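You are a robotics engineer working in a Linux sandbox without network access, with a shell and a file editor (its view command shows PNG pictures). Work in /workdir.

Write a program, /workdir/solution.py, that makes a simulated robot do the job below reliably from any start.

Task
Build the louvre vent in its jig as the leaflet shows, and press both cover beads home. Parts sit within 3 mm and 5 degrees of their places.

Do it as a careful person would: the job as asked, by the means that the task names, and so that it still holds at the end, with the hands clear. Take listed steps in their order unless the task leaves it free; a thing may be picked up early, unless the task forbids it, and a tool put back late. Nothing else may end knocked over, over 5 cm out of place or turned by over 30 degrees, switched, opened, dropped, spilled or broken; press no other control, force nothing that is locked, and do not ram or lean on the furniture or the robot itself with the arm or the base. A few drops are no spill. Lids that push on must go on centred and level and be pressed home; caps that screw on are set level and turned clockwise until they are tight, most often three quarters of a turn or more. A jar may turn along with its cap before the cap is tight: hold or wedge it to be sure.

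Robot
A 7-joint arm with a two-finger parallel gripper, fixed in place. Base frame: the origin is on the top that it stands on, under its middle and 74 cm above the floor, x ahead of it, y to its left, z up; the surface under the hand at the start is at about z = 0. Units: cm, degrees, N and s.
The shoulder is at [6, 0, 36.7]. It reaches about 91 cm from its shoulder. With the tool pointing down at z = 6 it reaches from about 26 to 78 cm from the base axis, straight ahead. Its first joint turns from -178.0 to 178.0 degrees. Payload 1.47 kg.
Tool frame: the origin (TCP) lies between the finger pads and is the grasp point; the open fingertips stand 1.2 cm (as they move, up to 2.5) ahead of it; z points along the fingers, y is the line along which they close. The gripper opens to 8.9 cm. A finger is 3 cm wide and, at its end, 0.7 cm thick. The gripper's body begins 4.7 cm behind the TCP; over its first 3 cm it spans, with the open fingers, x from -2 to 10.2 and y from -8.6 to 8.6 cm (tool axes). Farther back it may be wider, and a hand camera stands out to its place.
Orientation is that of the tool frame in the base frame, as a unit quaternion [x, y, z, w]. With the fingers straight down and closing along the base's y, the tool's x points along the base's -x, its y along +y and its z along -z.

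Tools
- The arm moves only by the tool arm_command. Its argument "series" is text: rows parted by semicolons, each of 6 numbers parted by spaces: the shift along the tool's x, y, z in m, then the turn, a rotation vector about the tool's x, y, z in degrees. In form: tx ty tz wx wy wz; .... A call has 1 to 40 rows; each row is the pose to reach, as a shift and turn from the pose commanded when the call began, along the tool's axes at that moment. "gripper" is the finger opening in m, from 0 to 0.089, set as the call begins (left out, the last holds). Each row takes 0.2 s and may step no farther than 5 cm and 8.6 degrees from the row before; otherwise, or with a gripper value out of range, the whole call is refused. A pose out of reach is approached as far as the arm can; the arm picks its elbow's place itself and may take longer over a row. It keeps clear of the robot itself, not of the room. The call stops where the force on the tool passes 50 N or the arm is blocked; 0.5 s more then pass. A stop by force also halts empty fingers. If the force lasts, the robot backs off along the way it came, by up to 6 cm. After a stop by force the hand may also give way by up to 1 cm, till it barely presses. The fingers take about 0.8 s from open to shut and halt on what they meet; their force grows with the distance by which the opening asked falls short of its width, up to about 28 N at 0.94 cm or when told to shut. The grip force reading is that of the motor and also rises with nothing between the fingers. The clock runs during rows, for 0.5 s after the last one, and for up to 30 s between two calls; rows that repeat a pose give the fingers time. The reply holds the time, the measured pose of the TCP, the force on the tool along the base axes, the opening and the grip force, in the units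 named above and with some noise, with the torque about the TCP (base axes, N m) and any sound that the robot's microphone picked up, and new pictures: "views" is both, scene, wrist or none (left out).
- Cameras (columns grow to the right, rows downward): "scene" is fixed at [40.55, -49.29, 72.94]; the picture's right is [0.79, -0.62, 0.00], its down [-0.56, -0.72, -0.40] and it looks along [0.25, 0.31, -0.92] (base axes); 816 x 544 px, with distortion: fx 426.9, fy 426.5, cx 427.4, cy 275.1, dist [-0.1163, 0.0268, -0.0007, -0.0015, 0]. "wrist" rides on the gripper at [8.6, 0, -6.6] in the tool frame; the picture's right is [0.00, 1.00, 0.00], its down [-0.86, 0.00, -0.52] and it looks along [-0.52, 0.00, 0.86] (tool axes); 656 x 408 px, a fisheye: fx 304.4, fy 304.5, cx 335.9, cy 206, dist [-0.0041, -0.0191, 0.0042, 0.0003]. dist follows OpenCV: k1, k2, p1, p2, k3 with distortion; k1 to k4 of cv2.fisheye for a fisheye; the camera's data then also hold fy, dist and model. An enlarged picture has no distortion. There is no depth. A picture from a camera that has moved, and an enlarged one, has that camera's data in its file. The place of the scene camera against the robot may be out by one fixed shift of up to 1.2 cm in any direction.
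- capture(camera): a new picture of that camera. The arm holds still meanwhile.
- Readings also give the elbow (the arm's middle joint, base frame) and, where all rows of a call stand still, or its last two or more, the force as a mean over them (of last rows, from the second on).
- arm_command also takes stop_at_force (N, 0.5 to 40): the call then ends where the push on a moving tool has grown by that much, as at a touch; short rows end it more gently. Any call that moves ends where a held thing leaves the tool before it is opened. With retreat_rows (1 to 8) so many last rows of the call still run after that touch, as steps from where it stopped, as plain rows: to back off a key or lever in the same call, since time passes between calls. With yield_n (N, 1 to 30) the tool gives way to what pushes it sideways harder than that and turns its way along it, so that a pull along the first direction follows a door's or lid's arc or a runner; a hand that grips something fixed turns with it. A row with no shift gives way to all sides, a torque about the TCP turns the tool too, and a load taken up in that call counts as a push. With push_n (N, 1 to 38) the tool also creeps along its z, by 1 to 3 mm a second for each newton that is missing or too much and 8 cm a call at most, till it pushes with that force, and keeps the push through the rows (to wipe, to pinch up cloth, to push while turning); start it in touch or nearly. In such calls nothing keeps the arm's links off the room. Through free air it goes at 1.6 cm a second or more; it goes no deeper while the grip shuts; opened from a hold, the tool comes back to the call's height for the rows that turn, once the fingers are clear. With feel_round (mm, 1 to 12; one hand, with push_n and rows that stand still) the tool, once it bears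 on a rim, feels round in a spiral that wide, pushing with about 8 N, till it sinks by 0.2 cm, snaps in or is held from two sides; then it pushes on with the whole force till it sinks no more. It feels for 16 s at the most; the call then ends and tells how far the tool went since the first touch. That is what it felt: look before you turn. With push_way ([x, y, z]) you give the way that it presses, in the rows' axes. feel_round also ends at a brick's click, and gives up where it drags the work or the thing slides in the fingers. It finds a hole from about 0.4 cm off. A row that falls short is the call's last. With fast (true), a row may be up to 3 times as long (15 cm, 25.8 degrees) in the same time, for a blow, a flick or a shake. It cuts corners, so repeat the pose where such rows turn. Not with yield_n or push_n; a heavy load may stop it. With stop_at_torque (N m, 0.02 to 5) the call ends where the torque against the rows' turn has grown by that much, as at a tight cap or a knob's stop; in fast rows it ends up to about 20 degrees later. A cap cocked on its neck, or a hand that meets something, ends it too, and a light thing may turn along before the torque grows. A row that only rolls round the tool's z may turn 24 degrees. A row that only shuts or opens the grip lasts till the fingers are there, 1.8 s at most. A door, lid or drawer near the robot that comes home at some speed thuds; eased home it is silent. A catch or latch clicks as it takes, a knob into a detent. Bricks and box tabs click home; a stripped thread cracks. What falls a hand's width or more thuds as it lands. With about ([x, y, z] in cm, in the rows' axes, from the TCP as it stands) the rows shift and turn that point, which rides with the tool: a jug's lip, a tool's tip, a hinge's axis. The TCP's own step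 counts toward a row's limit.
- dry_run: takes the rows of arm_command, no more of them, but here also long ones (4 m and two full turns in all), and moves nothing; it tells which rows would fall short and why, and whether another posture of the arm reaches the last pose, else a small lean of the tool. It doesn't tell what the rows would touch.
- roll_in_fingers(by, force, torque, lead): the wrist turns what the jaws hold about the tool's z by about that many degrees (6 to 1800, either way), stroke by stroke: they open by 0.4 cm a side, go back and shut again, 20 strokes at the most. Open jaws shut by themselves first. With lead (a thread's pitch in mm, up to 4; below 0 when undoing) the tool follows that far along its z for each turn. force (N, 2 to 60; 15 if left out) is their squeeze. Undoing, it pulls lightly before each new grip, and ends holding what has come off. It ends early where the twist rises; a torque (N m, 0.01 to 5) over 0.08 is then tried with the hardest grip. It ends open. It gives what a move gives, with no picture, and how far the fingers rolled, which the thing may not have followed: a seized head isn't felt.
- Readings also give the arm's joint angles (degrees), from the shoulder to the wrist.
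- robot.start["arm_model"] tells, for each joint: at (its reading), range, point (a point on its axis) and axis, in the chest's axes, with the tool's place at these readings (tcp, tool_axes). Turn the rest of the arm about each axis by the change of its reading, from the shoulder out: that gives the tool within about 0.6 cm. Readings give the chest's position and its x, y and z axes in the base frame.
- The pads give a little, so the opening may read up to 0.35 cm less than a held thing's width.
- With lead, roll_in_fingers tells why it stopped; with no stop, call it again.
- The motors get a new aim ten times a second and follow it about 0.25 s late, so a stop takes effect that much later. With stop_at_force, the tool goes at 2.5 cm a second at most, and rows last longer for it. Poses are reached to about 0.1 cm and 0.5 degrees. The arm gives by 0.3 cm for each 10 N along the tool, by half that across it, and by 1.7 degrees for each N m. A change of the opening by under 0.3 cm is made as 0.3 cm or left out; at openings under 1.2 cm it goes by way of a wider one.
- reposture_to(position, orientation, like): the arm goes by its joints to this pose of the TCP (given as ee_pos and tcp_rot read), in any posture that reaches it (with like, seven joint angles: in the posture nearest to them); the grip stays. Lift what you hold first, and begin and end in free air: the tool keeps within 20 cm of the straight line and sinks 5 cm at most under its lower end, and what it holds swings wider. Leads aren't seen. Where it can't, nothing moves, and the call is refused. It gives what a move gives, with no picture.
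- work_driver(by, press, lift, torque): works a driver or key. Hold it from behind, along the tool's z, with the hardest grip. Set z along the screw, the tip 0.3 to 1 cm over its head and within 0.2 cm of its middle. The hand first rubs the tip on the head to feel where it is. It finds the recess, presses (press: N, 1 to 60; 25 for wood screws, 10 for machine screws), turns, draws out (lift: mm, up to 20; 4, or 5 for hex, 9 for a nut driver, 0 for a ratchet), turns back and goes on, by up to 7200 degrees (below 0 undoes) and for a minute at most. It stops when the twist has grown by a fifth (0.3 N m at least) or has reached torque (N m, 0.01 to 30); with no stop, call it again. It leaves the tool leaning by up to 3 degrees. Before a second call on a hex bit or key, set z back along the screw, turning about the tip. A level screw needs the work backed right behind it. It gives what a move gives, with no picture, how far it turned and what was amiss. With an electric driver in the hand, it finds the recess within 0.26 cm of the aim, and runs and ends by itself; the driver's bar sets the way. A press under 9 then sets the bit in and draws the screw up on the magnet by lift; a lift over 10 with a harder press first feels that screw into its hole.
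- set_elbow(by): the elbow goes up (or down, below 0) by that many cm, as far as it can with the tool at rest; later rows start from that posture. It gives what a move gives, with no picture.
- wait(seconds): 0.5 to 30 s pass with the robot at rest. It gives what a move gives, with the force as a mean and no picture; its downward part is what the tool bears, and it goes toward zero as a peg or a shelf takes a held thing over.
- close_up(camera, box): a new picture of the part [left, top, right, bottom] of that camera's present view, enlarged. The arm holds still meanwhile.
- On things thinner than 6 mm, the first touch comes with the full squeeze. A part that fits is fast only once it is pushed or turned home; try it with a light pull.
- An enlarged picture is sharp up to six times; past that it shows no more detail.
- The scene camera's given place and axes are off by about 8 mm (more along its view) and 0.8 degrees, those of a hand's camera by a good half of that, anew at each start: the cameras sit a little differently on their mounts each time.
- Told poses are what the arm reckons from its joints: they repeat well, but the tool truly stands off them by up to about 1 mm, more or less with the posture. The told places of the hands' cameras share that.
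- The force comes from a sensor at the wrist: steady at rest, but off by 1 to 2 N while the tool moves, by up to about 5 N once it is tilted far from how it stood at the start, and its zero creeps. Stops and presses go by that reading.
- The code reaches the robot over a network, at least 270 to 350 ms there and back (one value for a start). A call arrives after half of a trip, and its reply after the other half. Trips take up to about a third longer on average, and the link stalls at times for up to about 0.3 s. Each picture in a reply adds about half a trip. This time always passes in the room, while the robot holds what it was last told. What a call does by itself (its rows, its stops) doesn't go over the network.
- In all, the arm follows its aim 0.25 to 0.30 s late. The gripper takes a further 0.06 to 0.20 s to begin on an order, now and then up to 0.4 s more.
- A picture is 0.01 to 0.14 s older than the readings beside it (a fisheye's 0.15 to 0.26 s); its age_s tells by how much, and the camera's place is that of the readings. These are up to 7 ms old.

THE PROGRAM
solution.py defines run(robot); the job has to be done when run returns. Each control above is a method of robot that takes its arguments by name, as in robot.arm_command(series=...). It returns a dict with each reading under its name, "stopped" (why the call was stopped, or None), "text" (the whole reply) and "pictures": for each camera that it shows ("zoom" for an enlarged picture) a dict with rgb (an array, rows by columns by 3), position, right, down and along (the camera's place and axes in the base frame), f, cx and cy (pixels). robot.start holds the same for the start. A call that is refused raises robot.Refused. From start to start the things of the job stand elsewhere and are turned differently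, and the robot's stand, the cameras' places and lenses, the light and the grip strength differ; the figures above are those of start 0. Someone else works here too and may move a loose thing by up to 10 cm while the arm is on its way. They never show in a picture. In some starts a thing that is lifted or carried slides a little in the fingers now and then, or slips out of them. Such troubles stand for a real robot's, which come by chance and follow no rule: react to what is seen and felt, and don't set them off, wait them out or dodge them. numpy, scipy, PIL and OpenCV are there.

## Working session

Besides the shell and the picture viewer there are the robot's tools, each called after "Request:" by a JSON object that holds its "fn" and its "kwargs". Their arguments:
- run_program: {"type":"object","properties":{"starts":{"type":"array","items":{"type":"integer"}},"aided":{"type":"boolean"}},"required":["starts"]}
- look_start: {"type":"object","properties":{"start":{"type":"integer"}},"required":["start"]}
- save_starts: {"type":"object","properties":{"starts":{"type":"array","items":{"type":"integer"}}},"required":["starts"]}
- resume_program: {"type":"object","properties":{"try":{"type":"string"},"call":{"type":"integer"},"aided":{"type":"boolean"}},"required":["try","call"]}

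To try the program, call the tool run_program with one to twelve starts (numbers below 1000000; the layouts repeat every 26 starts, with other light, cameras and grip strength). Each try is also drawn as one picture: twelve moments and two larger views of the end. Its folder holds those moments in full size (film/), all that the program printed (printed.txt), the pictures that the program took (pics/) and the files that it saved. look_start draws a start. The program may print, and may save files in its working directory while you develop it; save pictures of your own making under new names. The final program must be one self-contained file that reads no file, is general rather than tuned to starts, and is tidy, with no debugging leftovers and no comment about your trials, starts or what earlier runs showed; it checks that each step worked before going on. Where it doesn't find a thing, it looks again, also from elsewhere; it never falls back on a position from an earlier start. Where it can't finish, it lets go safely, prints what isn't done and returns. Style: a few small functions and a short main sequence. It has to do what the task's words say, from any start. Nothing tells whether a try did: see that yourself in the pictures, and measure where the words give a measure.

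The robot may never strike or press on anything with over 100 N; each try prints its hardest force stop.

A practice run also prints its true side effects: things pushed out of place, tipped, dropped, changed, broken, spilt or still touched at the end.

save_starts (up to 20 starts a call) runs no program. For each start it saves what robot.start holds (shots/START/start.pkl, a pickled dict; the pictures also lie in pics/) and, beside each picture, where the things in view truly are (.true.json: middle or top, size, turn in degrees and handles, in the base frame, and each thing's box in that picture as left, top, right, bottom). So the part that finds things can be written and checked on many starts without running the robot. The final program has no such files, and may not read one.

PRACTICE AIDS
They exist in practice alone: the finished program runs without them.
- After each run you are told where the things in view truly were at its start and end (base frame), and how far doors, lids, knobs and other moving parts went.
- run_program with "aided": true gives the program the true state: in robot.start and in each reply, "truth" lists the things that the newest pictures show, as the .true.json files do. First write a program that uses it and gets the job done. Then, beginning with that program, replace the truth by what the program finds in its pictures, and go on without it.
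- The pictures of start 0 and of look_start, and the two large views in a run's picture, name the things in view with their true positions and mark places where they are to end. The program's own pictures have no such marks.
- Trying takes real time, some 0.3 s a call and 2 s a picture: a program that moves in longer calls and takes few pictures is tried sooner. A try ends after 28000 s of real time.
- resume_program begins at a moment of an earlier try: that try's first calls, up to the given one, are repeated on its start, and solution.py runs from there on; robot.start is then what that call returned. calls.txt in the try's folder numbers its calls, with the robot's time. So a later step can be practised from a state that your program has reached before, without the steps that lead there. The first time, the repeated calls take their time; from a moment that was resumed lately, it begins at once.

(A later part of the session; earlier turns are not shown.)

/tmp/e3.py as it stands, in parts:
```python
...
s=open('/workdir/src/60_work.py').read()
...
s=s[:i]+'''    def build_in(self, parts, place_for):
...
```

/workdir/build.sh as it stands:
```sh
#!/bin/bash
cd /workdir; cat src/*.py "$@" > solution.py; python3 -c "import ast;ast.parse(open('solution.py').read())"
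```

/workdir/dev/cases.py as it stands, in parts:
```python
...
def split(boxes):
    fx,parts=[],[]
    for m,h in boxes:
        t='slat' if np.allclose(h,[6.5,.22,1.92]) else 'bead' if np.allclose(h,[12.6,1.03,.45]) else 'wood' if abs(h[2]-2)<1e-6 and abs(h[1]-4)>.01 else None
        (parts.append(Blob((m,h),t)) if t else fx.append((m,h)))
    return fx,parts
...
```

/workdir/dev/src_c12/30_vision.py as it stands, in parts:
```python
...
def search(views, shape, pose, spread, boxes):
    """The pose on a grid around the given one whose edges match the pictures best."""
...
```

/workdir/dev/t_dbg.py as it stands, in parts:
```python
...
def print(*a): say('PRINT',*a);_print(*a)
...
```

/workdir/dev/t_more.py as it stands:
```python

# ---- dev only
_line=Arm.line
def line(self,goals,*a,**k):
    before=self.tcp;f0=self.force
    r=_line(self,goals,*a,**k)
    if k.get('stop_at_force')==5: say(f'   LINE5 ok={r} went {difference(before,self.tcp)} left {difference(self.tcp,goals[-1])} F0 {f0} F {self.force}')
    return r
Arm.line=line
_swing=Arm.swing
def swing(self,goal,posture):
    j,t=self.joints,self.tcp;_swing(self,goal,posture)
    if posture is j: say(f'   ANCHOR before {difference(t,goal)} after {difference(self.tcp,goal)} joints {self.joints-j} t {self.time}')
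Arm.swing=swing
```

```bash
cd /workdir; grep -v " fit#\|refit#" runs/037_start140/log.txt | grep -E "==|PRINT|STOOD|SLIPPED|recognised|inspect|circle|locate|pick|SHORT|REFUSED|put_down|drag|deviation" | cut -c1-200
```

```text
== side call 52 t=100.3
  recognised#13 side v[0, 1] 1.91 d=[   0.03    0.02   -0.03   -0.17   -0.21 -179.99]
 inspect c63 t117.3 True v0
 locate c63 t117.3 side [25.69 17.87  2.02] jig [-20.4  -4.3   2. ] yaw 86.0 roll 0 pitch -0.1
 pick c70 t139.7 grasp [  3.64  -0.    -0.11   0.   -15.     0.  ] to [-41.07 -15.71  12.7 ] roll 29
 put_down c82 t164.0 
STOOD
 pick c91 t185.2 grasp [-7.74 -0.    0.31  0.   45.   -0.  ] to [-0.06 -7.16  4.77] roll 0
SLIPPED
PRINT Mishap with a part (side): slipped on purpose.
  recognised#37 side v[5, 6] 1.73 d=[  -7.1     0.17   -3.94 -174.22    0.04   -0.26]
 inspect c101 t201.7 False v5
 circle c113 t224.1 
  recognised#51 side v[10, 11] 1.87 d=[-0.06  0.05  0.03 -0.86  0.25  0.1 ]
 inspect c119 t234.8 True v10
 locate c119 t234.8 side [12.85 37.73 12.72] jig [-40.2 -17.1  12.7] yaw -66.4 roll 17 pitch 57.3
 pick c126 t255.1 grasp [-7.74 -0.    0.31  0.   45.   -0.  ] to [-0.06 -7.16  4.77] roll 0
 deviation c143 t283.8 0.03945478663538182
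== side call 144 t=285.9
  recognised#75 side v[15, 16] 1.93 d=[  -0.03    0.07   -0.03   -0.03    0.72 -179.96]
 inspect c154 t302.7 True v15
 locate c154 t302.7 side [19.73 23.42  2.01] jig [-25.9 -10.2   2. ] yaw 87.7 roll -1 pitch -0.0
 pick c161 t324.3 grasp [  3.64  -0.    -0.11   0.   -15.     0.  ] to [-41.07 -15.71  12.7 ] roll 29
 put_down c173 t350.4 
STOOD
 pick c181 t364.9 grasp [  0.64  -0.    -0.11   0.   -15.     0.  ] to [-0.06  7.16  4.77] roll 0
SLIPPED
PRINT Mishap with a part (side): slipped on purpose.
  recognised#99 side v[20, 21] 1.92 d=[-0.01 -0.04 -0.02 -1.29 -0.24  0.1 ]
 inspect c192 t388.6 True v20
 locate c192 t388.6 side [12.56 37.34 12.71] jig [-39.8 -17.4  12.7] yaw 122.4 roll -179 pitch 57.3
 pick c200 t408.6 grasp [-0.64 -0.   -0.11  0.   15.   -0.  ] to [-0.06  7.16  4.77] roll 0
 deviation c217 t437.5 0.00041860200699161965
== end call 218 t=439.6
  recognised#115 end v[25, 26] 1.99 d=[-0.04 -0.   -0.02 -0.62 -0.08  0.01]
 inspect c228 t456.2 True v25
 locate c228 t456.2 end [ 15.56 -39.47   2.06] jig [ 37.  -14.4   2.1] yaw 110.8 roll 0 pitch -0.0
 pick c235 t474.4 grasp [ 1.   -0.   -0.07  0.   -0.   -0.  ] to [ 35.27 -19.35   6.7 ] roll 0
PRINT Mishap with a part (end): the arm was stopped on its way (the held thing left the tool; the commanded pose is now the measured one).
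  recognised#123 end v[28, 29] 1.99 d=[ -2.38  -8.12  -3.08  88.6  -17.55 -17.36]
 inspect c245 t491.7 False v28
 circle c256 t510.6 
  recognised#129 end v[33, 34] 1.98 d=[ -0.03  -0.26  -4.01 172.59   0.43  -0.26]
 inspect c263 t520.6 True v33
 locate c263 t520.6 end [ 16.56 -36.95   0.85] jig [ 34.5 -13.4   0.9] yaw 145.0 roll -90 pitch 0.0
PRINT Mishap with a part (end): there is no way to take it from where it lies.
  recognised#135 end v[35, 36] 1.93 d=[ 0.03  0.05  0.02 -0.27  0.18 -0.12]
 inspect c272 t535.7 True v35
 locate c272 t535.7 end [ 19.7  -18.84   2.1 ] jig [ 16.3 -10.3   2.1] yaw -101.7 roll 0 pitch -0.0
 pick c279 t553.4 grasp [  4.14  -0.    -0.11   0.   -15.     0.  ] to [-41.07 -15.71   6.7 ] roll 0
PRINT Mishap with a part (end): the arm was stopped on its way (the held thing left the tool; the commanded pose is now the measured one).
PRINT Mishap with a part (end): the arm was stopped on its way (the held thing left the tool; the commanded pose is now the measured one).
  recognised#143 end v[38, 39] 1.99 d=[ -3.15  -1.81  -3.02  17.24 118.2  118.56]
 inspect c293 t574.9 False v38
 circle c304 t593.8 
  recognised#149 end v[43, 44] 1.98 d=[   0.02    0.38   -3.97 -170.77   -0.89   -1.1 ]
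 inspect c312 t609.3 True v43
 locate c312 t609.3 end [27.29 20.29  0.92] jig [-22.8  -2.7   0.9] yaw -170.8 roll -90 pitch 0.0
PRINT Mishap with a part (end): there is no way to take it from where it lies.
  recognised#155 end v[45, 46] 1.99 d=[-0.01 -0.03  0.01 -0.01 -0.02 -0.01]
 inspect c322 t627.7 True v45
 locate c322 t627.7 end [ 16.54 -36.95   0.88] jig [ 34.5 -13.4   0.9] yaw 145.0 roll -90 pitch 0.1
 pick c329 t647.3 grasp [  1.61  -2.     2.   -89.44 -11.77  11.77] to [ 26.54 -11.9    6.7 ] roll 0
 put_down c340 t671.5 
 pick c351 t701.1 grasp [-0.75 -0.    0.3   0.   45.   -0.  ] to [11.16  0.    4.8 ] roll 0
   REFUSED 355 reposture_to it found no way there; nothing moved {'position': array([ 21.38, -33.89,  11.8 ]), 'like': array([-151.49,   38.98,   50.37,  150.  ,  -97.02,   -5.91,   70.8 ]), 'orientat
   REFUSED 356 reposture_to it found no way there; nothing moved {'position': array([ 22.42, -30.77,  12.11]), 'like': array([-162.27,   49.  ,   62.83,  150.  , -151.73,    3.82,   75.79]), 'orientat
   REFUSED 357 reposture_to it found no way there; nothing moved {'position': array([ 29.22, -13.65,  13.2 ]), 'like': array([-156.48,   51.13,   64.67,  163.49, -164.8 ,    1.99,   65.24]), 'orientat
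   SHORT 361  row 3 (row 3: the arm would meet the robot's body; short by 1.2 cm and 0.0 degrees) [-21.5, 57.9, -37.4, 170.8, -51.9, -94.7, -11.0]
PRINT Mishap with a part (end): the hand was stopped (row 3 (row 3: the arm would meet the robot's body; short by 1.2 cm and 0.0 degrees)).
  recognised#167 end v[50, 51] 1.88 d=[ 0.22 -0.06 -0.    0.28 -0.41  0.14]
 inspect c380 t768.6 True v50
 locate c380 t768.6 end [ 16.38 -28.05   6.63] jig [ 25.6 -13.6   6.6] yaw -111.5 roll 4 pitch -57.3
 pick c388 t792.3 grasp [-2.23 -0.    0.01  0.   30.    0.  ] to [11.16  0.    4.8 ] roll 0
   REFUSED 392 reposture_to it found no way there; nothing moved {'position': array([ 27.73, -13.65,  13.49]), 'like': array([-151.17,   26.61,   86.16,  161.25, -166.67,   -4.99,   98.5 ]), 'orientat
   SHORT 393  row 10 (row 10: the arm would meet the robot's body; short by 0.9 cm and 1.0 degrees) [-155.1, 30.2, 78.5, 164.6, -133.4, 0.5, 55.4]
PRINT Mishap with a part (end): the arm was stopped on its way (row 10 (row 10: the arm would meet the robot's body; short by 0.9 cm and 1.0 degrees)).
  recognised#175 end v[53, 54] 1.87 d=[ 0.12 -0.07 -0.57  0.17 -0.03  0.01]
 inspect c416 t848.6 True v53
 locate c416 t848.6 end [ 16.81 -28.33   6.7 ] jig [ 25.8 -13.2   6.7] yaw -116.7 roll -1 pitch -57.3
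 pick c424 t872.4 grasp [-2.23 -0.    0.01  0.   30.    0.  ] to [11.16  0.    4.8 ] roll 0
   REFUSED 428 reposture_to it found no way there; nothing moved {'position': array([ 27.73, -13.65,  13.49]), 'like': array([-151.17,   26.61,   86.16,  161.25, -166.67,   -4.99,   98.5 ]), 'orientat
 deviation c443 t908.7 0.24551912937467613
 deviation c453 t927.6 0.008357610375079538
== end call 454 t=929.7
  recognised#192 end v[60, 61] 1.98 d=[ -0.02  -0.02  -4.03 179.95   0.03   0.02]
 inspect c464 t944.4 True v60
 locate c464 t944.4 end [27.32 20.28  0.94] jig [-22.8  -2.6   0.9] yaw -170.7 roll 90 pitch 0.0
 pick c472 t966.0 grasp [  1.61  -2.     2.   -89.44 -11.77  11.77] to [ 26.54 -11.9    6.7 ] roll 29
 put_down c485 t992.8 
 pick c496 t1029.4 grasp [  4.14  -0.    -0.11   0.   -15.     0.  ] to [ 27.04 -29.18   4.  ] roll 0
 put_down c507 t1052.9 
  recognised#206 end v[66, 67] 1.98 d=[-0.03 -0.03 -0.06 -0.09  0.1  -0.07]
 inspect c517 t1068.2 True v66
 locate c517 t1068.2 end [  0.74 -29.52   1.99] jig [ 27.  -29.2   2. ] yaw -9.8 roll 0 pitch -0.1
 pick c524 t1086.2 grasp [  1.64  -0.    -0.11   0.   -15.     0.  ] to [-11.24  -0.     4.8 ] roll 0
 deviation c542 t1115.2 0.08887471635329725
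== slat call 543 t=1117.3
PRINT The vent is not finished: enough. Not built in: bead, bead, slat, slat, slat, slat, slat, slat.
```

```bash
cd /workdir && ./build.sh && python3 dev/unused.py; awk 'length>120' solution.py | wc -l; rm -rf dev/src_c13; cp -r src dev/src_c13; ./build.sh dev/t_dbg.py dev/t_more.py; du -sh runs; df -h /workdir | tail -1
```

```text
0
13G	runs
/dev/vda        252G   15G   67G  18% /
```

Request:
{"fn": "run_program", "kwargs": {"starts": [142,143,144,145,146,147,148,149,150,154,155,157]}}

```text
start 142: the program ran to its end; ended at 979 s after 518 calls; force stops 0; side effects: none; picture: runs/038_start142/film.png
truly, at the start (base frame, cm): louvre slat middle [63.1, -6.5, 2.5], turned -45.0 degrees; louvre slat middle [65.6, -9.0, 2.5], turned -45.0 degrees; louvre slat middle [68.1, -11.5, 2.5], turned -45.0 degrees; louvre slat middle [70.5, -13.9, 2.5], turned -45.0 degrees; louvre slat middle [73.0, -16.4, 2.5], turned -45.0 degrees; louvre slat middle [75.5, -18.9, 2.5], turned -45.0 degrees; louvre side middle [26.2, 11.8, 2.0], turned 51.0 degrees; louvre end middle [48.4, -13.7, 2.0], turned -92.0 degrees; louvre side middle [22.1, 16.8, 2.0], turned 40.0 degrees; louvre end middle [63.2, -26.0, 2.0], turned -110.0 degrees; cover bead middle [23.8, 32.7, 1.2], turned 45.0 degrees; cover bead middle [14.5, 41.4, 1.0], turned 80.0 degrees; leaflet middle [55.8, 24.2, 13.3], turned -45.0 degrees
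truly, at the end (base frame, cm): louvre slat middle [49.8, -0.2, 3.0], turned -45.0 degrees; louvre slat middle [47.6, 2.0, 3.0], turned -45.0 degrees; louvre slat middle [45.3, 4.2, 3.0], turned -45.0 degrees; louvre slat middle [43.2, 6.4, 3.0], turned -45.0 degrees; louvre slat middle [41.0, 8.6, 3.0], turned -45.0 degrees; louvre slat middle [38.8, 10.8, 3.0], turned -45.0 degrees; louvre side middle [39.2, 0.3, 2.8], turned -45.0 degrees; louvre end middle [36.3, 13.2, 2.8], turned -45.0 degrees; louvre side middle [49.2, 10.3, 2.8], turned -45.0 degrees; louvre end middle [52.2, -2.6, 2.8], turned -45.0 degrees; cover bead middle [49.2, 10.3, 4.9], turned -45.0 degrees; cover bead middle [39.2, 0.3, 4.9], turned -45.0 degrees; leaflet middle [55.8, 24.2, 13.3], turned -45.0 degrees
Mishap with a part (bead): the fingers did not close on it.
The vent is built and both beads have snapped home.

start 143: the program ran to its end; ended at 1004 s after 530 calls; force stops 0; side effects: none; picture: runs/038_start143/film.png
truly, at the start (base frame, cm): louvre slat middle [40.0, -29.3, 2.5], turned -90.0 degrees; louvre slat middle [40.0, -32.8, 2.5], turned -90.0 degrees; louvre slat middle [40.0, -36.3, 2.5], turned -90.0 degrees; louvre slat middle [40.0, -39.8, 2.5], turned -90.0 degrees; louvre slat middle [40.0, -43.3, 2.5], turned -90.0 degrees; louvre slat middle [40.0, -46.8, 2.5], turned -90.0 degrees; louvre side middle [23.5, 9.1, 2.0], turned 11.0 degrees; louvre end middle [3.5, -26.1, 2.0], turned -101.0 degrees; louvre side middle [27.1, 19.0, 2.0], turned -4.0 degrees; louvre end middle [15.9, -36.5, 2.0], turned -167.0 degrees; cover bead middle [40.0, 26.3, 1.2], turned 0.0 degrees; cover bead middle [34.2, 37.4, 0.9], turned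 -176.0 degrees; leaflet middle [57.6, -0.4, 13.3], turned -87.0 degrees
truly, at the end (base frame, cm): louvre slat middle [35.0, -15.3, 3.0], turned 90.0 degrees; louvre slat middle [35.0, -12.2, 3.0], turned 90.0 degrees; louvre slat middle [35.1, -9.1, 3.0], turned 90.0 degrees; louvre slat middle [35.0, -6.0, 3.0], turned 90.0 degrees; louvre slat middle [35.1, -2.9, 3.0], turned -90.0 degrees; louvre slat middle [35.0, 0.2, 3.0], turned -90.0 degrees; louvre side middle [27.9, -7.5, 2.8], turned -90.0 degrees; louvre end middle [35.0, 3.7, 2.8], turned -90.0 degrees; louvre side middle [42.1, -7.5, 2.8], turned -90.0 degrees; louvre end middle [35.0, -18.7, 2.8], turned -90.0 degrees; cover bead middle [42.1, -7.5, 4.9], turned -90.0 degrees; cover bead middle [27.9, -7.5, 4.9], turned -90.0 degrees; leaflet middle [57.6, -0.4, 13.3], turned -87.0 degrees
The vent is built and both beads have snapped home.

start 144: the program ran to its end; ended at 951 s after 512 calls; force stops 0; side effects: none; picture: runs/038_start144/film.png
truly, at the start (base frame, cm): louvre slat middle [40.0, -24.3, 2.5], turned -90.0 degrees; louvre slat middle [40.0, -27.8, 2.5], turned -90.0 degrees; louvre slat middle [40.0, -31.3, 2.5], turned -90.0 degrees; louvre slat middle [40.0, -34.8, 2.5], turned -90.0 degrees; louvre slat middle [40.0, -38.3, 2.5], turned -90.0 degrees; louvre slat middle [40.0, -41.8, 2.5], turned -90.0 degrees; louvre side middle [21.7, 15.0, 2.0], turned -4.0 degrees; louvre end middle [21.7, -25.2, 2.0], turned -4.0 degrees; louvre side middle [29.5, 22.9, 2.0], turned 1.0 degrees; louvre end middle [18.1, -38.2, 2.0], turned 102.0 degrees; cover bead middle [40.0, 31.3, 1.2], turned 0.0 degrees; cover bead middle [36.4, 45.6,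 0.9], turned -38.0 degrees; leaflet middle [57.1, 3.6, 13.3], turned -90.0 degrees
truly, at the end (base frame, cm): louvre slat middle [35.0, -10.3, 3.0], turned 90.0 degrees; louvre slat middle [35.1, -7.2, 3.0], turned 90.0 degrees; louvre slat middle [35.0, -4.1, 3.0], turned -90.0 degrees; louvre slat middle [35.0, -1.0, 3.0], turned -90.0 degrees; louvre slat middle [35.0, 2.1, 3.0], turned -90.0 degrees; louvre slat middle [34.9, 5.2, 3.0], turned -90.0 degrees; louvre side middle [27.9, -2.5, 2.8], turned -90.0 degrees; louvre end middle [35.0, 8.7, 2.8], turned 90.0 degrees; louvre side middle [42.1, -2.5, 2.8], turned -90.0 degrees; louvre end middle [35.0, -13.7, 2.8], turned 90.0 degrees; cover bead middle [27.9, -2.5, 4.9], turned 90.0 degrees; cover bead middle [42.1, -2.5, 4.9], turned -90.0 degrees; leaflet middle [57.1, 3.6, 13.3], turned -90.0 degrees
The vent is built and both beads have snapped home.

start 145: the program ran to its end; ended at 1231 s after 630 calls; force stops 0; side effects: none; picture: runs/038_start145/film.png
truly, at the start (base frame, cm): louvre slat middle [35.0, -24.3, 2.5], turned -90.0 degrees; louvre slat middle [35.0, -27.8, 2.5], turned -90.0 degrees; louvre slat middle [35.0, -31.3, 2.5], turned -90.0 degrees; louvre slat middle [35.0, -34.8, 2.5], turned -90.0 degrees; louvre slat middle [35.0, -38.3, 2.5], turned -90.0 degrees; louvre slat middle [35.0, -41.8, 2.5], turned -90.0 degrees; louvre side middle [21.1, 14.4, 2.0], turned 21.0 degrees; louvre end middle [18.8, -23.2, 2.0], turned -133.0 degrees; louvre side middle [27.3, 27.3, 2.0], turned 0.0 degrees; louvre end middle [32.6, -53.6, 2.0], turned 70.0 degrees; cover bead middle [35.0, 31.3, 1.2], turned 0.0 degrees; cover bead middle [28.8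, 43.8, 0.9], turned 10.0 degrees
truly, at the end (base frame, cm): louvre slat middle [30.0, -10.3, 3.0], turned 90.0 degrees; louvre slat middle [30.1, -7.2, 3.0], turned 90.0 degrees; louvre slat middle [30.1, -4.1, 3.0], turned -90.0 degrees; louvre slat middle [30.1, -1.0, 3.0], turned 90.0 degrees; louvre slat middle [30.0, 2.1, 3.0], turned -90.0 degrees; louvre slat middle [30.1, 5.2, 3.0], turned -90.0 degrees; louvre side middle [22.9, -2.5, 2.8], turned -90.0 degrees; louvre end middle [30.0, 8.7, 2.8], turned -90.0 degrees; louvre side middle [37.1, -2.5, 2.8], turned -90.0 degrees; louvre end middle [30.0, -13.7, 2.8], turned 90.0 degrees; cover bead middle [22.9, -2.5, 4.9], turned 90.0 degrees; cover bead middle [37.1, -2.5, 4.9], turned -90.0 degrees; leaflet middle [52.9, 3.1, 13.3], turned -90.0 degrees
Mishap with a part (end): the hand was stopped (stopped in row 8: the held thing left the tool; the commanded pose is now the measured one).
Mishap with a part (end): the hand was stopped (stopped in row 7: the held thing left the tool; the commanded pose is now the measured one).
Mishap with a part (slat): the hand was stopped (stopped in row 7: the held thing left the tool; the commanded pose is now the measured one).
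Mishap with a part (slat): the hand was stopped (stopped in row 6: the held thing left the tool; the commanded pose is now the measured one).
Mishap with a part (slat): the hand was stopped (stopped in row 8: the held thing left the tool; the commanded pose is now the measured one).
The vent is built and both beads have snapped home.

start 146: the program ran to its end; ended at 973 s after 511 calls; force stops 0; side effects: none; picture: runs/038_start146/film.png
truly, at the start (base frame, cm): louvre slat middle [40.0, -29.3, 2.5], turned -90.0 degrees; louvre slat middle [40.0, -32.8, 2.5], turned -90.0 degrees; louvre slat middle [40.0, -36.3, 2.5], turned -90.0 degrees; louvre slat middle [40.0, -39.8, 2.5], turned -90.0 degrees; louvre slat middle [40.0, -43.3, 2.5], turned -90.0 degrees; louvre slat middle [40.0, -46.8, 2.5], turned -90.0 degrees; louvre side middle [32.1, 11.1, 2.0], turned 3.0 degrees; louvre end middle [16.5, -28.9, 2.0], turned 63.0 degrees; louvre side middle [38.0, 20.4, 2.0], turned 1.0 degrees; louvre end middle [35.3, -54.3, 2.0], turned 126.0 degrees; cover bead middle [40.0, 26.3, 1.2], turned 0.0 degrees; cover bead middle [42.7, 40.6, 0.8], turned 139.0 degrees; leaflet middle [58.7, -4.5, 13.3], turned -90.0 degrees
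truly, at the end (base frame, cm): louvre slat middle [35.0, -15.3, 3.0], turned 90.0 degrees; louvre slat middle [35.0, -12.2, 3.0], turned 90.0 degrees; louvre slat middle [35.0, -9.1, 3.0], turned 90.0 degrees; louvre slat middle [35.1, -6.0, 3.0], turned 90.0 degrees; louvre slat middle [35.0, -2.9, 3.0], turned -90.0 degrees; louvre slat middle [35.1, 0.2, 3.0], turned -90.0 degrees; louvre side middle [27.9, -7.5, 2.8], turned -90.0 degrees; louvre end middle [35.0, 3.7, 2.8], turned 90.0 degrees; louvre side middle [42.1, -7.5, 2.8], turned -90.0 degrees; louvre end middle [35.0, -18.7, 2.8], turned 90.0 degrees; cover bead middle [42.1, -7.5, 4.9], turned -90.0 degrees; cover bead middle [27.9, -7.5, 4.9], turned 90.0 degrees; leaflet middle [58.7, -4.5, 13.3], turned -90.0 degrees
The vent is built and both beads have snapped home.

start 147: the program ran to its end; ended at 1253 s after 625 calls; force stops 0; side effects: none; picture: runs/038_start147/film.png
truly, at the start (base frame, cm): louvre slat middle [40.0, -39.3, 2.5], turned -90.0 degrees; louvre slat middle [40.0, -42.8, 2.5], turned -90.0 degrees; louvre slat middle [40.0, -46.3, 2.5], turned -90.0 degrees; louvre slat middle [40.0, -49.8, 2.5], turned -90.0 degrees; louvre slat middle [40.0, -53.3, 2.5], turned -90.0 degrees; louvre slat middle [40.0, -56.8, 2.5], turned -90.0 degrees; louvre side middle [31.7, 2.8, 2.0], turned -7.0 degrees; louvre end middle [19.8, -40.2, 2.0], turned 143.0 degrees; louvre side middle [26.3, 10.6, 2.0], turned -8.0 degrees; louvre end middle [24.6, -61.8, 2.0], turned 78.0 degrees; cover bead middle [40.0, 16.3, 1.2], turned 0.0 degrees; cover bead middle [37.0, 27.6, 0.8], turned -149.0 degrees
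truly, at the end (base frame, cm): louvre slat middle [35.0, -25.3, 3.0], turned 90.0 degrees; louvre slat middle [35.0, -22.2, 3.0], turned 90.0 degrees; louvre slat middle [35.0, -19.1, 3.0], turned -90.0 degrees; louvre slat middle [35.0, -16.0, 3.0], turned -90.0 degrees; louvre slat middle [35.0, -12.9, 3.0], turned 90.0 degrees; louvre slat middle [35.0, -9.8, 3.0], turned -90.0 degrees; louvre side middle [27.9, -17.5, 2.8], turned -90.0 degrees; louvre end middle [35.0, -6.3, 2.8], turned -90.0 degrees; louvre side middle [42.1, -17.5, 2.8], turned -90.0 degrees; louvre end middle [35.0, -28.7, 2.8], turned 90.0 degrees; cover bead middle [42.1, -17.5, 4.9], turned 90.0 degrees; cover bead middle [27.9, -17.5, 4.9], turned 90.0 degrees; leaflet middle [57.7, -7.8, 13.3], turned -91.0 degrees
Mishap with a part (slat): the hand was stopped (stopped in row 8: the held thing left the tool; the commanded pose is now the measured one).
Mishap with a part (slat): the arm was stopped on its way (the held thing left the tool; the commanded pose is now the measured one).
Mishap with a part (slat): the arm was stopped on its way (the held thing left the tool; the commanded pose is now the measured one).
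The vent is built and both beads have snapped home.

start 148: the program ran to its end; ended at 984 s after 485 calls; force stops 0; side effects: none; picture: runs/038_start148/film.png
truly, at the start (base frame, cm): louvre slat middle [35.0, -19.3, 2.5], turned -90.0 degrees; louvre slat middle [35.0, -22.8, 2.5], turned -90.0 degrees; louvre slat middle [35.0, -26.3, 2.5], turned -90.0 degrees; louvre slat middle [35.0, -29.8, 2.5], turned -90.0 degrees; louvre slat middle [35.0, -33.3, 2.5], turned -90.0 degrees; louvre slat middle [35.0, -36.8, 2.5], turned -90.0 degrees; louvre side middle [22.3, 22.2, 2.0], turned 15.0 degrees; louvre end middle [8.1, -22.0, 2.0], turned -65.0 degrees; louvre side middle [34.3, 30.6, 2.0], turned -174.0 degrees; louvre end middle [34.6, -44.5, 2.0], turned 135.0 degrees; cover bead middle [35.0, 36.3, 1.2], turned 0.0 degrees; cover bead middle [32.6, 40.9, 1.2], turned -4.0 degrees; leaflet middle [53.7, 5.5, 13.3], turned -90.0 degrees
truly, at the end (base frame, cm): louvre slat middle [30.0, -5.3, 3.0], turned 90.0 degrees; louvre slat middle [30.0, -2.2, 3.0], turned -90.0 degrees; louvre slat middle [30.1, 0.9, 3.0], turned -90.0 degrees; louvre slat middle [30.1, 4.0, 3.0], turned -90.0 degrees; louvre slat middle [30.0, 7.1, 3.0], turned -90.0 degrees; louvre slat middle [30.0, 10.2, 3.0], turned -90.0 degrees; louvre side middle [22.9, 2.5, 2.8], turned -90.0 degrees; louvre end middle [30.0, 13.7, 2.8], turned 90.0 degrees; louvre side middle [37.1, 2.5, 2.8], turned -90.0 degrees; louvre end middle [30.0, -8.8, 2.8], turned -90.0 degrees; cover bead middle [37.1, 2.5, 4.9], turned 90.0 degrees; cover bead middle [22.9, 2.5, 4.9], turned -90.0 degrees; leaflet middle [53.7, 5.5, 13.3], turned -90.0 degrees
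The vent is built and both beads have snapped home.

start 149: the program ran to its end; ended at 933 s after 505 calls; force stops 0; side effects: none; picture: runs/038_start149/film.png
truly, at the start (base frame, cm): louvre slat middle [40.0, -24.3, 2.5], turned -90.0 degrees; louvre slat middle [40.0, -27.8, 2.5], turned -90.0 degrees; louvre slat middle [40.0, -31.3, 2.5], turned -90.0 degrees; louvre slat middle [40.0, -34.8, 2.5], turned -90.0 degrees; louvre slat middle [40.0, -38.3, 2.5], turned -90.0 degrees; louvre slat middle [40.0, -41.8, 2.5], turned -90.0 degrees; louvre side middle [32.7, 15.6, 2.0], turned 174.0 degrees; louvre end middle [26.2, -45.1, 2.0], turned -174.0 degrees; louvre side middle [23.0, 26.9, 2.0], turned 2.0 degrees; louvre end middle [23.1, -25.6, 2.0], turned 20.0 degrees; cover bead middle [40.0, 31.3, 1.2], turned 0.0 degrees; cover bead middle [49.3, 40.8, 0.9], turned 10.0 degrees; leaflet middle [57.9, 2.4, 13.3], turned -90.0 degrees
truly, at the end (base frame, cm): louvre slat middle [35.0, -10.3, 3.0], turned 90.0 degrees; louvre slat middle [35.0, -7.2, 3.0], turned 90.0 degrees; louvre slat middle [35.0, -4.1, 3.0], turned -90.0 degrees; louvre slat middle [35.0, -1.0, 3.0], turned -90.0 degrees; louvre slat middle [35.0, 2.1, 3.0], turned -90.0 degrees; louvre slat middle [35.0, 5.2, 3.0], turned -90.0 degrees; louvre side middle [27.9, -2.5, 2.8], turned -90.0 degrees; louvre end middle [35.0, -13.7, 2.8], turned -90.0 degrees; louvre side middle [42.1, -2.5, 2.8], turned -90.0 degrees; louvre end middle [35.0, 8.7, 2.8], turned 90.0 degrees; cover bead middle [42.1, -2.5, 4.9], turned -90.0 degrees; cover bead middle [27.9, -2.5, 4.9], turned 90.0 degrees; leaflet middle [57.9, 2.4, 13.3], turned -90.0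 degrees
The vent is built and both beads have snapped home.

start 150: the program ran to its end; ended at 942 s after 486 calls; force stops 0; side effects: none; picture: runs/038_start150/film.png
truly, at the start (base frame, cm): louvre slat middle [63.1, -6.5, 2.5], turned -45.0 degrees; louvre slat middle [65.6, -9.0, 2.5], turned -45.0 degrees; louvre slat middle [68.1, -11.5, 2.5], turned -45.0 degrees; louvre slat middle [70.5, -14.0, 2.5], turned -45.0 degrees; louvre slat middle [73.0, -16.4, 2.5], turned -45.0 degrees; louvre slat middle [75.5, -18.9, 2.5], turned -45.0 degrees; louvre side middle [30.7, 16.0, 2.0], turned -136.0 degrees; louvre end middle [53.2, -37.5, 2.0], turned -61.0 degrees; louvre side middle [21.8, 19.0, 2.0], turned 61.0 degrees; louvre end middle [44.0, -21.4, 2.0], turned -34.0 degrees; cover bead middle [23.8, 32.7, 1.2], turned 45.0 degrees; cover bead middle [20.0, 36.6, 1.2], turned 45.0 degrees; leaflet middle [58.8, 24.2, 13.3], turned -45.0 degrees
truly, at the end (base frame, cm): louvre slat middle [49.7, -0.2, 3.0], turned 135.0 degrees; louvre slat middle [47.5, 2.0, 3.0], turned 135.0 degrees; louvre slat middle [45.3, 4.2, 3.0], turned 135.0 degrees; louvre slat middle [43.2, 6.4, 3.0], turned 135.0 degrees; louvre slat middle [40.9, 8.6, 3.0], turned 135.0 degrees; louvre slat middle [38.8, 10.8, 3.0], turned -45.0 degrees; louvre side middle [39.2, 0.3, 2.8], turned -45.0 degrees; louvre end middle [52.1, -2.6, 2.8], turned -45.0 degrees; louvre side middle [49.2, 10.3, 2.8], turned -45.0 degrees; louvre end middle [36.3, 13.2, 2.8], turned -45.0 degrees; cover bead middle [39.2, 0.3, 4.9], turned -45.0 degrees; cover bead middle [49.2, 10.3, 4.9], turned -45.0 degrees; leaflet middle [58.8, 24.2, 13.3], turned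 -45.0 degrees
The vent is built and both beads have snapped home.

start 154: the program ran to its end; ended at 979 s after 481 calls; force stops 0; side effects: none; picture: runs/038_start154/film.png
truly, at the start (base frame, cm): louvre slat middle [40.0, -34.3, 2.5], turned -90.0 degrees; louvre slat middle [40.0, -37.8, 2.5], turned -90.0 degrees; louvre slat middle [40.0, -41.3, 2.5], turned -90.0 degrees; louvre slat middle [40.0, -44.8, 2.5], turned -90.0 degrees; louvre slat middle [40.0, -48.3, 2.5], turned -90.0 degrees; louvre slat middle [40.0, -51.8, 2.5], turned -90.0 degrees; louvre side middle [28.4, 6.0, 2.0], turned -11.0 degrees; louvre end middle [23.4, -42.4, 2.0], turned -35.0 degrees; louvre side middle [30.6, 12.4, 2.0], turned 0.0 degrees; louvre end middle [9.7, -43.7, 2.0], turned 21.0 degrees; cover bead middle [38.9, 20.5, 1.2], turned -6.0 degrees; cover bead middle [40.0, 26.7, 1.2], turned 0.0 degrees; leaflet middle [57.5, -5.1, 13.3], turned -87.0 degrees
truly, at the end (base frame, cm): louvre slat middle [35.1, -20.3, 3.0], turned 90.0 degrees; louvre slat middle [35.1, -17.2, 3.0], turned 90.0 degrees; louvre slat middle [35.0, -14.1, 3.0], turned 90.0 degrees; louvre slat middle [35.0, -11.0, 3.0], turned 90.0 degrees; louvre slat middle [35.1, -7.9, 3.0], turned 90.0 degrees; louvre slat middle [35.0, -4.8, 3.0], turned -90.0 degrees; louvre side middle [27.9, -12.5, 2.8], turned -90.0 degrees; louvre end middle [35.0, -23.7, 2.8], turned 90.0 degrees; louvre side middle [42.1, -12.5, 2.8], turned -90.0 degrees; louvre end middle [35.0, -1.3, 2.8], turned 90.0 degrees; cover bead middle [42.1, -12.5, 4.9], turned -90.0 degrees; cover bead middle [27.9, -12.5, 4.9], turned -90.0 degrees; leaflet middle [57.5, -5.1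, 13.3], turned -87.0 degrees
The vent is built and both beads have snapped home.

start 155: the program ran to its end; ended at 1030 s after 554 calls; force stops 0; side effects: none; picture: runs/038_start155/film.png
truly, at the start (base frame, cm): louvre slat middle [63.1, -6.5, 2.5], turned -45.0 degrees; louvre slat middle [65.6, -9.0, 2.5], turned -45.0 degrees; louvre slat middle [68.1, -11.5, 2.5], turned -45.0 degrees; louvre slat middle [70.5, -13.9, 2.5], turned -45.0 degrees; louvre slat middle [73.0, -16.4, 2.5], turned -45.0 degrees; louvre slat middle [75.5, -18.9, 2.5], turned -45.0 degrees; louvre side middle [24.5, 7.6, 2.0], turned 67.0 degrees; louvre end middle [76.7, -32.0, 2.0], turned 154.0 degrees; louvre side middle [22.4, 23.9, 2.0], turned 52.0 degrees; louvre end middle [58.7, -27.7, 2.0], turned 109.0 degrees; cover bead middle [23.8, 32.7, 1.2], turned 45.0 degrees; cover bead middle [14.1, 39.9, 1.0], turned -161.0 degrees; leaflet middle [54.2, 27.6, 13.3], turned -45.0 degrees
truly, at the end (base frame, cm): louvre slat middle [49.8, -0.2, 3.0], turned -45.0 degrees; louvre slat middle [47.6, 2.0, 3.0], turned -45.0 degrees; louvre slat middle [45.4, 4.2, 3.0], turned -45.0 degrees; louvre slat middle [43.2, 6.4, 3.0], turned -45.0 degrees; louvre slat middle [40.9, 8.6, 3.0], turned -45.0 degrees; louvre slat middle [38.8, 10.8, 3.0], turned -45.0 degrees; louvre side middle [39.2, 0.3, 2.8], turned -45.0 degrees; louvre end middle [36.3, 13.2, 2.8], turned 135.0 degrees; louvre side middle [49.2, 10.3, 2.8], turned -45.0 degrees; louvre end middle [52.2, -2.6, 2.8], turned 135.0 degrees; cover bead middle [49.2, 10.3, 4.9], turned -45.0 degrees; cover bead middle [39.2, 0.3, 4.9], turned 135.0 degrees; leaflet middle [54.2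, 27.6, 13.3], turned -45.0 degrees
Mishap with a part (bead): the fingers met something on their way down.
The vent is built and both beads have snapped home.

start 157: the program ran to its end; ended at 1068 s after 572 calls; force stops 0; side effects: none; picture: runs/038_start157/film.png
truly, at the start (base frame, cm): louvre slat middle [35.0, -19.3, 2.5], turned -90.0 degrees; louvre slat middle [35.0, -22.8, 2.5], turned -90.0 degrees; louvre slat middle [35.0, -26.3, 2.5], turned -90.0 degrees; louvre slat middle [35.0, -29.8, 2.5], turned -90.0 degrees; louvre slat middle [35.0, -33.3, 2.5], turned -90.0 degrees; louvre slat middle [35.0, -36.8, 2.5], turned -90.0 degrees; louvre side middle [25.5, 23.1, 2.0], turned 1.0 degrees; louvre end middle [23.6, -31.8, 2.0], turned -179.0 degrees; louvre side middle [29.4, 29.7, 2.0], turned 6.0 degrees; louvre end middle [10.9, -20.5, 2.0], turned 145.0 degrees; cover bead middle [35.0, 36.3, 1.2], turned 0.0 degrees; cover bead middle [32.9, 49.1, 1.0], turned 39.0 degrees; leaflet middle [53.7, 5.5, 13.3], turned -90.0 degrees
truly, at the end (base frame, cm): louvre slat middle [30.1, -5.2, 3.0], turned 90.0 degrees; louvre slat middle [30.0, -2.1, 3.0], turned -90.0 degrees; louvre slat middle [30.0, 1.0, 3.0], turned -90.0 degrees; louvre slat middle [30.1, 4.1, 3.0], turned -90.0 degrees; louvre slat middle [30.0, 7.2, 3.0], turned -90.0 degrees; louvre slat middle [30.1, 10.3, 3.0], turned 90.0 degrees; louvre side middle [22.9, 2.5, 2.8], turned -90.0 degrees; louvre end middle [30.0, 13.7, 2.8], turned -90.0 degrees; louvre side middle [37.1, 2.5, 2.8], turned -90.0 degrees; louvre end middle [30.0, -8.7, 2.8], turned -90.0 degrees; cover bead middle [37.1, 2.5, 4.9], turned -90.0 degrees; cover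 bead middle [22.9, 2.5, 4.9], turned -90.0 degrees; leaflet middle [53.7, 5.5, 13.3], turned -90.0 degrees
Mishap with a part (bead): the fingers did not close on it.
The vent is built and both beads have snapped home.
```

```bash
cd /workdir; diff -rq src dev/src_c13; python3 - <<'EOF'
import re,glob,numpy as np
sh=[];dv=[];tries=0;n=0
for f in sorted(glob.glob('/workdir/runs/03[58]_*/log.txt')):
    L=open(f).read().split('\n')
    for i,l in enumerate(L):
        if l.startswith(' deviation') and re.search(r'slat v\[\d+, \d+\]',L[i-1]):
            j=i-1;s=[]
            while ' slat v[' in L[j]: s.append(float(L[j].split('] ')[1].split()[0]));j-=1
            sh.append(max(s));dv.append(float(l.split()[-1]))
    tries+=sum('ANCHOR' in l for l in L);n+=sum(l.startswith(' sight') for l in L)
print(len(sh),'share lowest',sorted(sh)[:6],'dev range',np.round(sorted(dv)[:3],2),np.round(sorted(dv)[-5:],2),'retries',tries,'of',n)
EOF
for s in 142 157; do grep -v "fit#" runs/038_start$s/log.txt | grep -B7 -A8 "did not close" | grep -E "locate|grip|touch|PRINT|pick" | cut -c1-150; done
```

```text
108 share lowest [0.8, 0.82, 0.82, 0.86, 0.87, 0.9] dev range [-0.15 -0.1  -0.09] [0.1  0.13 0.14 0.18 0.2 ] retries 57 of 273
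 locate c438 t825.1 bead [23.8  32.78  1.62] jig [-33.8   5.    1.6] yaw 90.0 roll 0 pitch 0.1
 grip c439 t829.8 3.60 -> 3.6
 touch c444 t842.2 left 0.07 [ 0.05  0.03 -0.03  0.02  0.11 -0.03] F[ 0.2  0.1 -0.2]
 grip c445 t844.1 0.00 -> 0.0
 grip c446 t846.2 2.90 -> 2.88
PRINT Mishap with a part (bead): the fingers did not close on it.
 touch c449 t851.8 left 0.06 [ 0.04  0.03  0.03 -0.09  0.06 -0.03] F[ 0.3  0.1 -0.7]
 locate c471 t890.1 bead [19.08 36.23  1.65] jig [-39.6   4.1   1.6] yaw 89.8 roll 0 pitch 0.3
 locate c444 t846.1 bead [35.11 36.28  1.6 ] jig [-33.8   5.    1.6] yaw -90.0 roll 0 pitch -0.0
 grip c445 t850.7 3.60 -> 3.6
 touch c449 t859.5 left 0.01 [-0.01  0.   -0.01 -0.14 -0.24  0.24] F[ 0.  -0.6  0. ]
 grip c450 t861.3 0.00 -> 0.0
 grip c451 t863.1 2.90 -> 2.88
PRINT Mishap with a part (bead): the fingers did not close on it.
 touch c454 t868.5 left 0.01 [ 0.   -0.01 -0.    0.2  -0.    0.19] F[ 0.2 -0.3  0. ]
 locate c478 t908.3 bead [33.56 30.67  1.04] jig [-28.2   3.5   1. ] yaw 90.3 roll 46 pitch 0.2
```

```bash
cd /workdir && diff -r src dev/src_c13 && ./build.sh && python3 -m py_compile solution.py && wc solution.py && python3 dev/unused.py; grep -n "open(\|pickle\|imwrite\|truth\|debug\|DEBUG" solution.py; grep -c "print(" solution.py; awk 'length>120' solution.py | wc -l
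```

```text
 1712 10982 86457 solution.py
6
0
```

```bash
cd /workdir; ls
```

```text
__pycache__
build.sh
dev
pics
runs
shots
solution.py
src
start0
```

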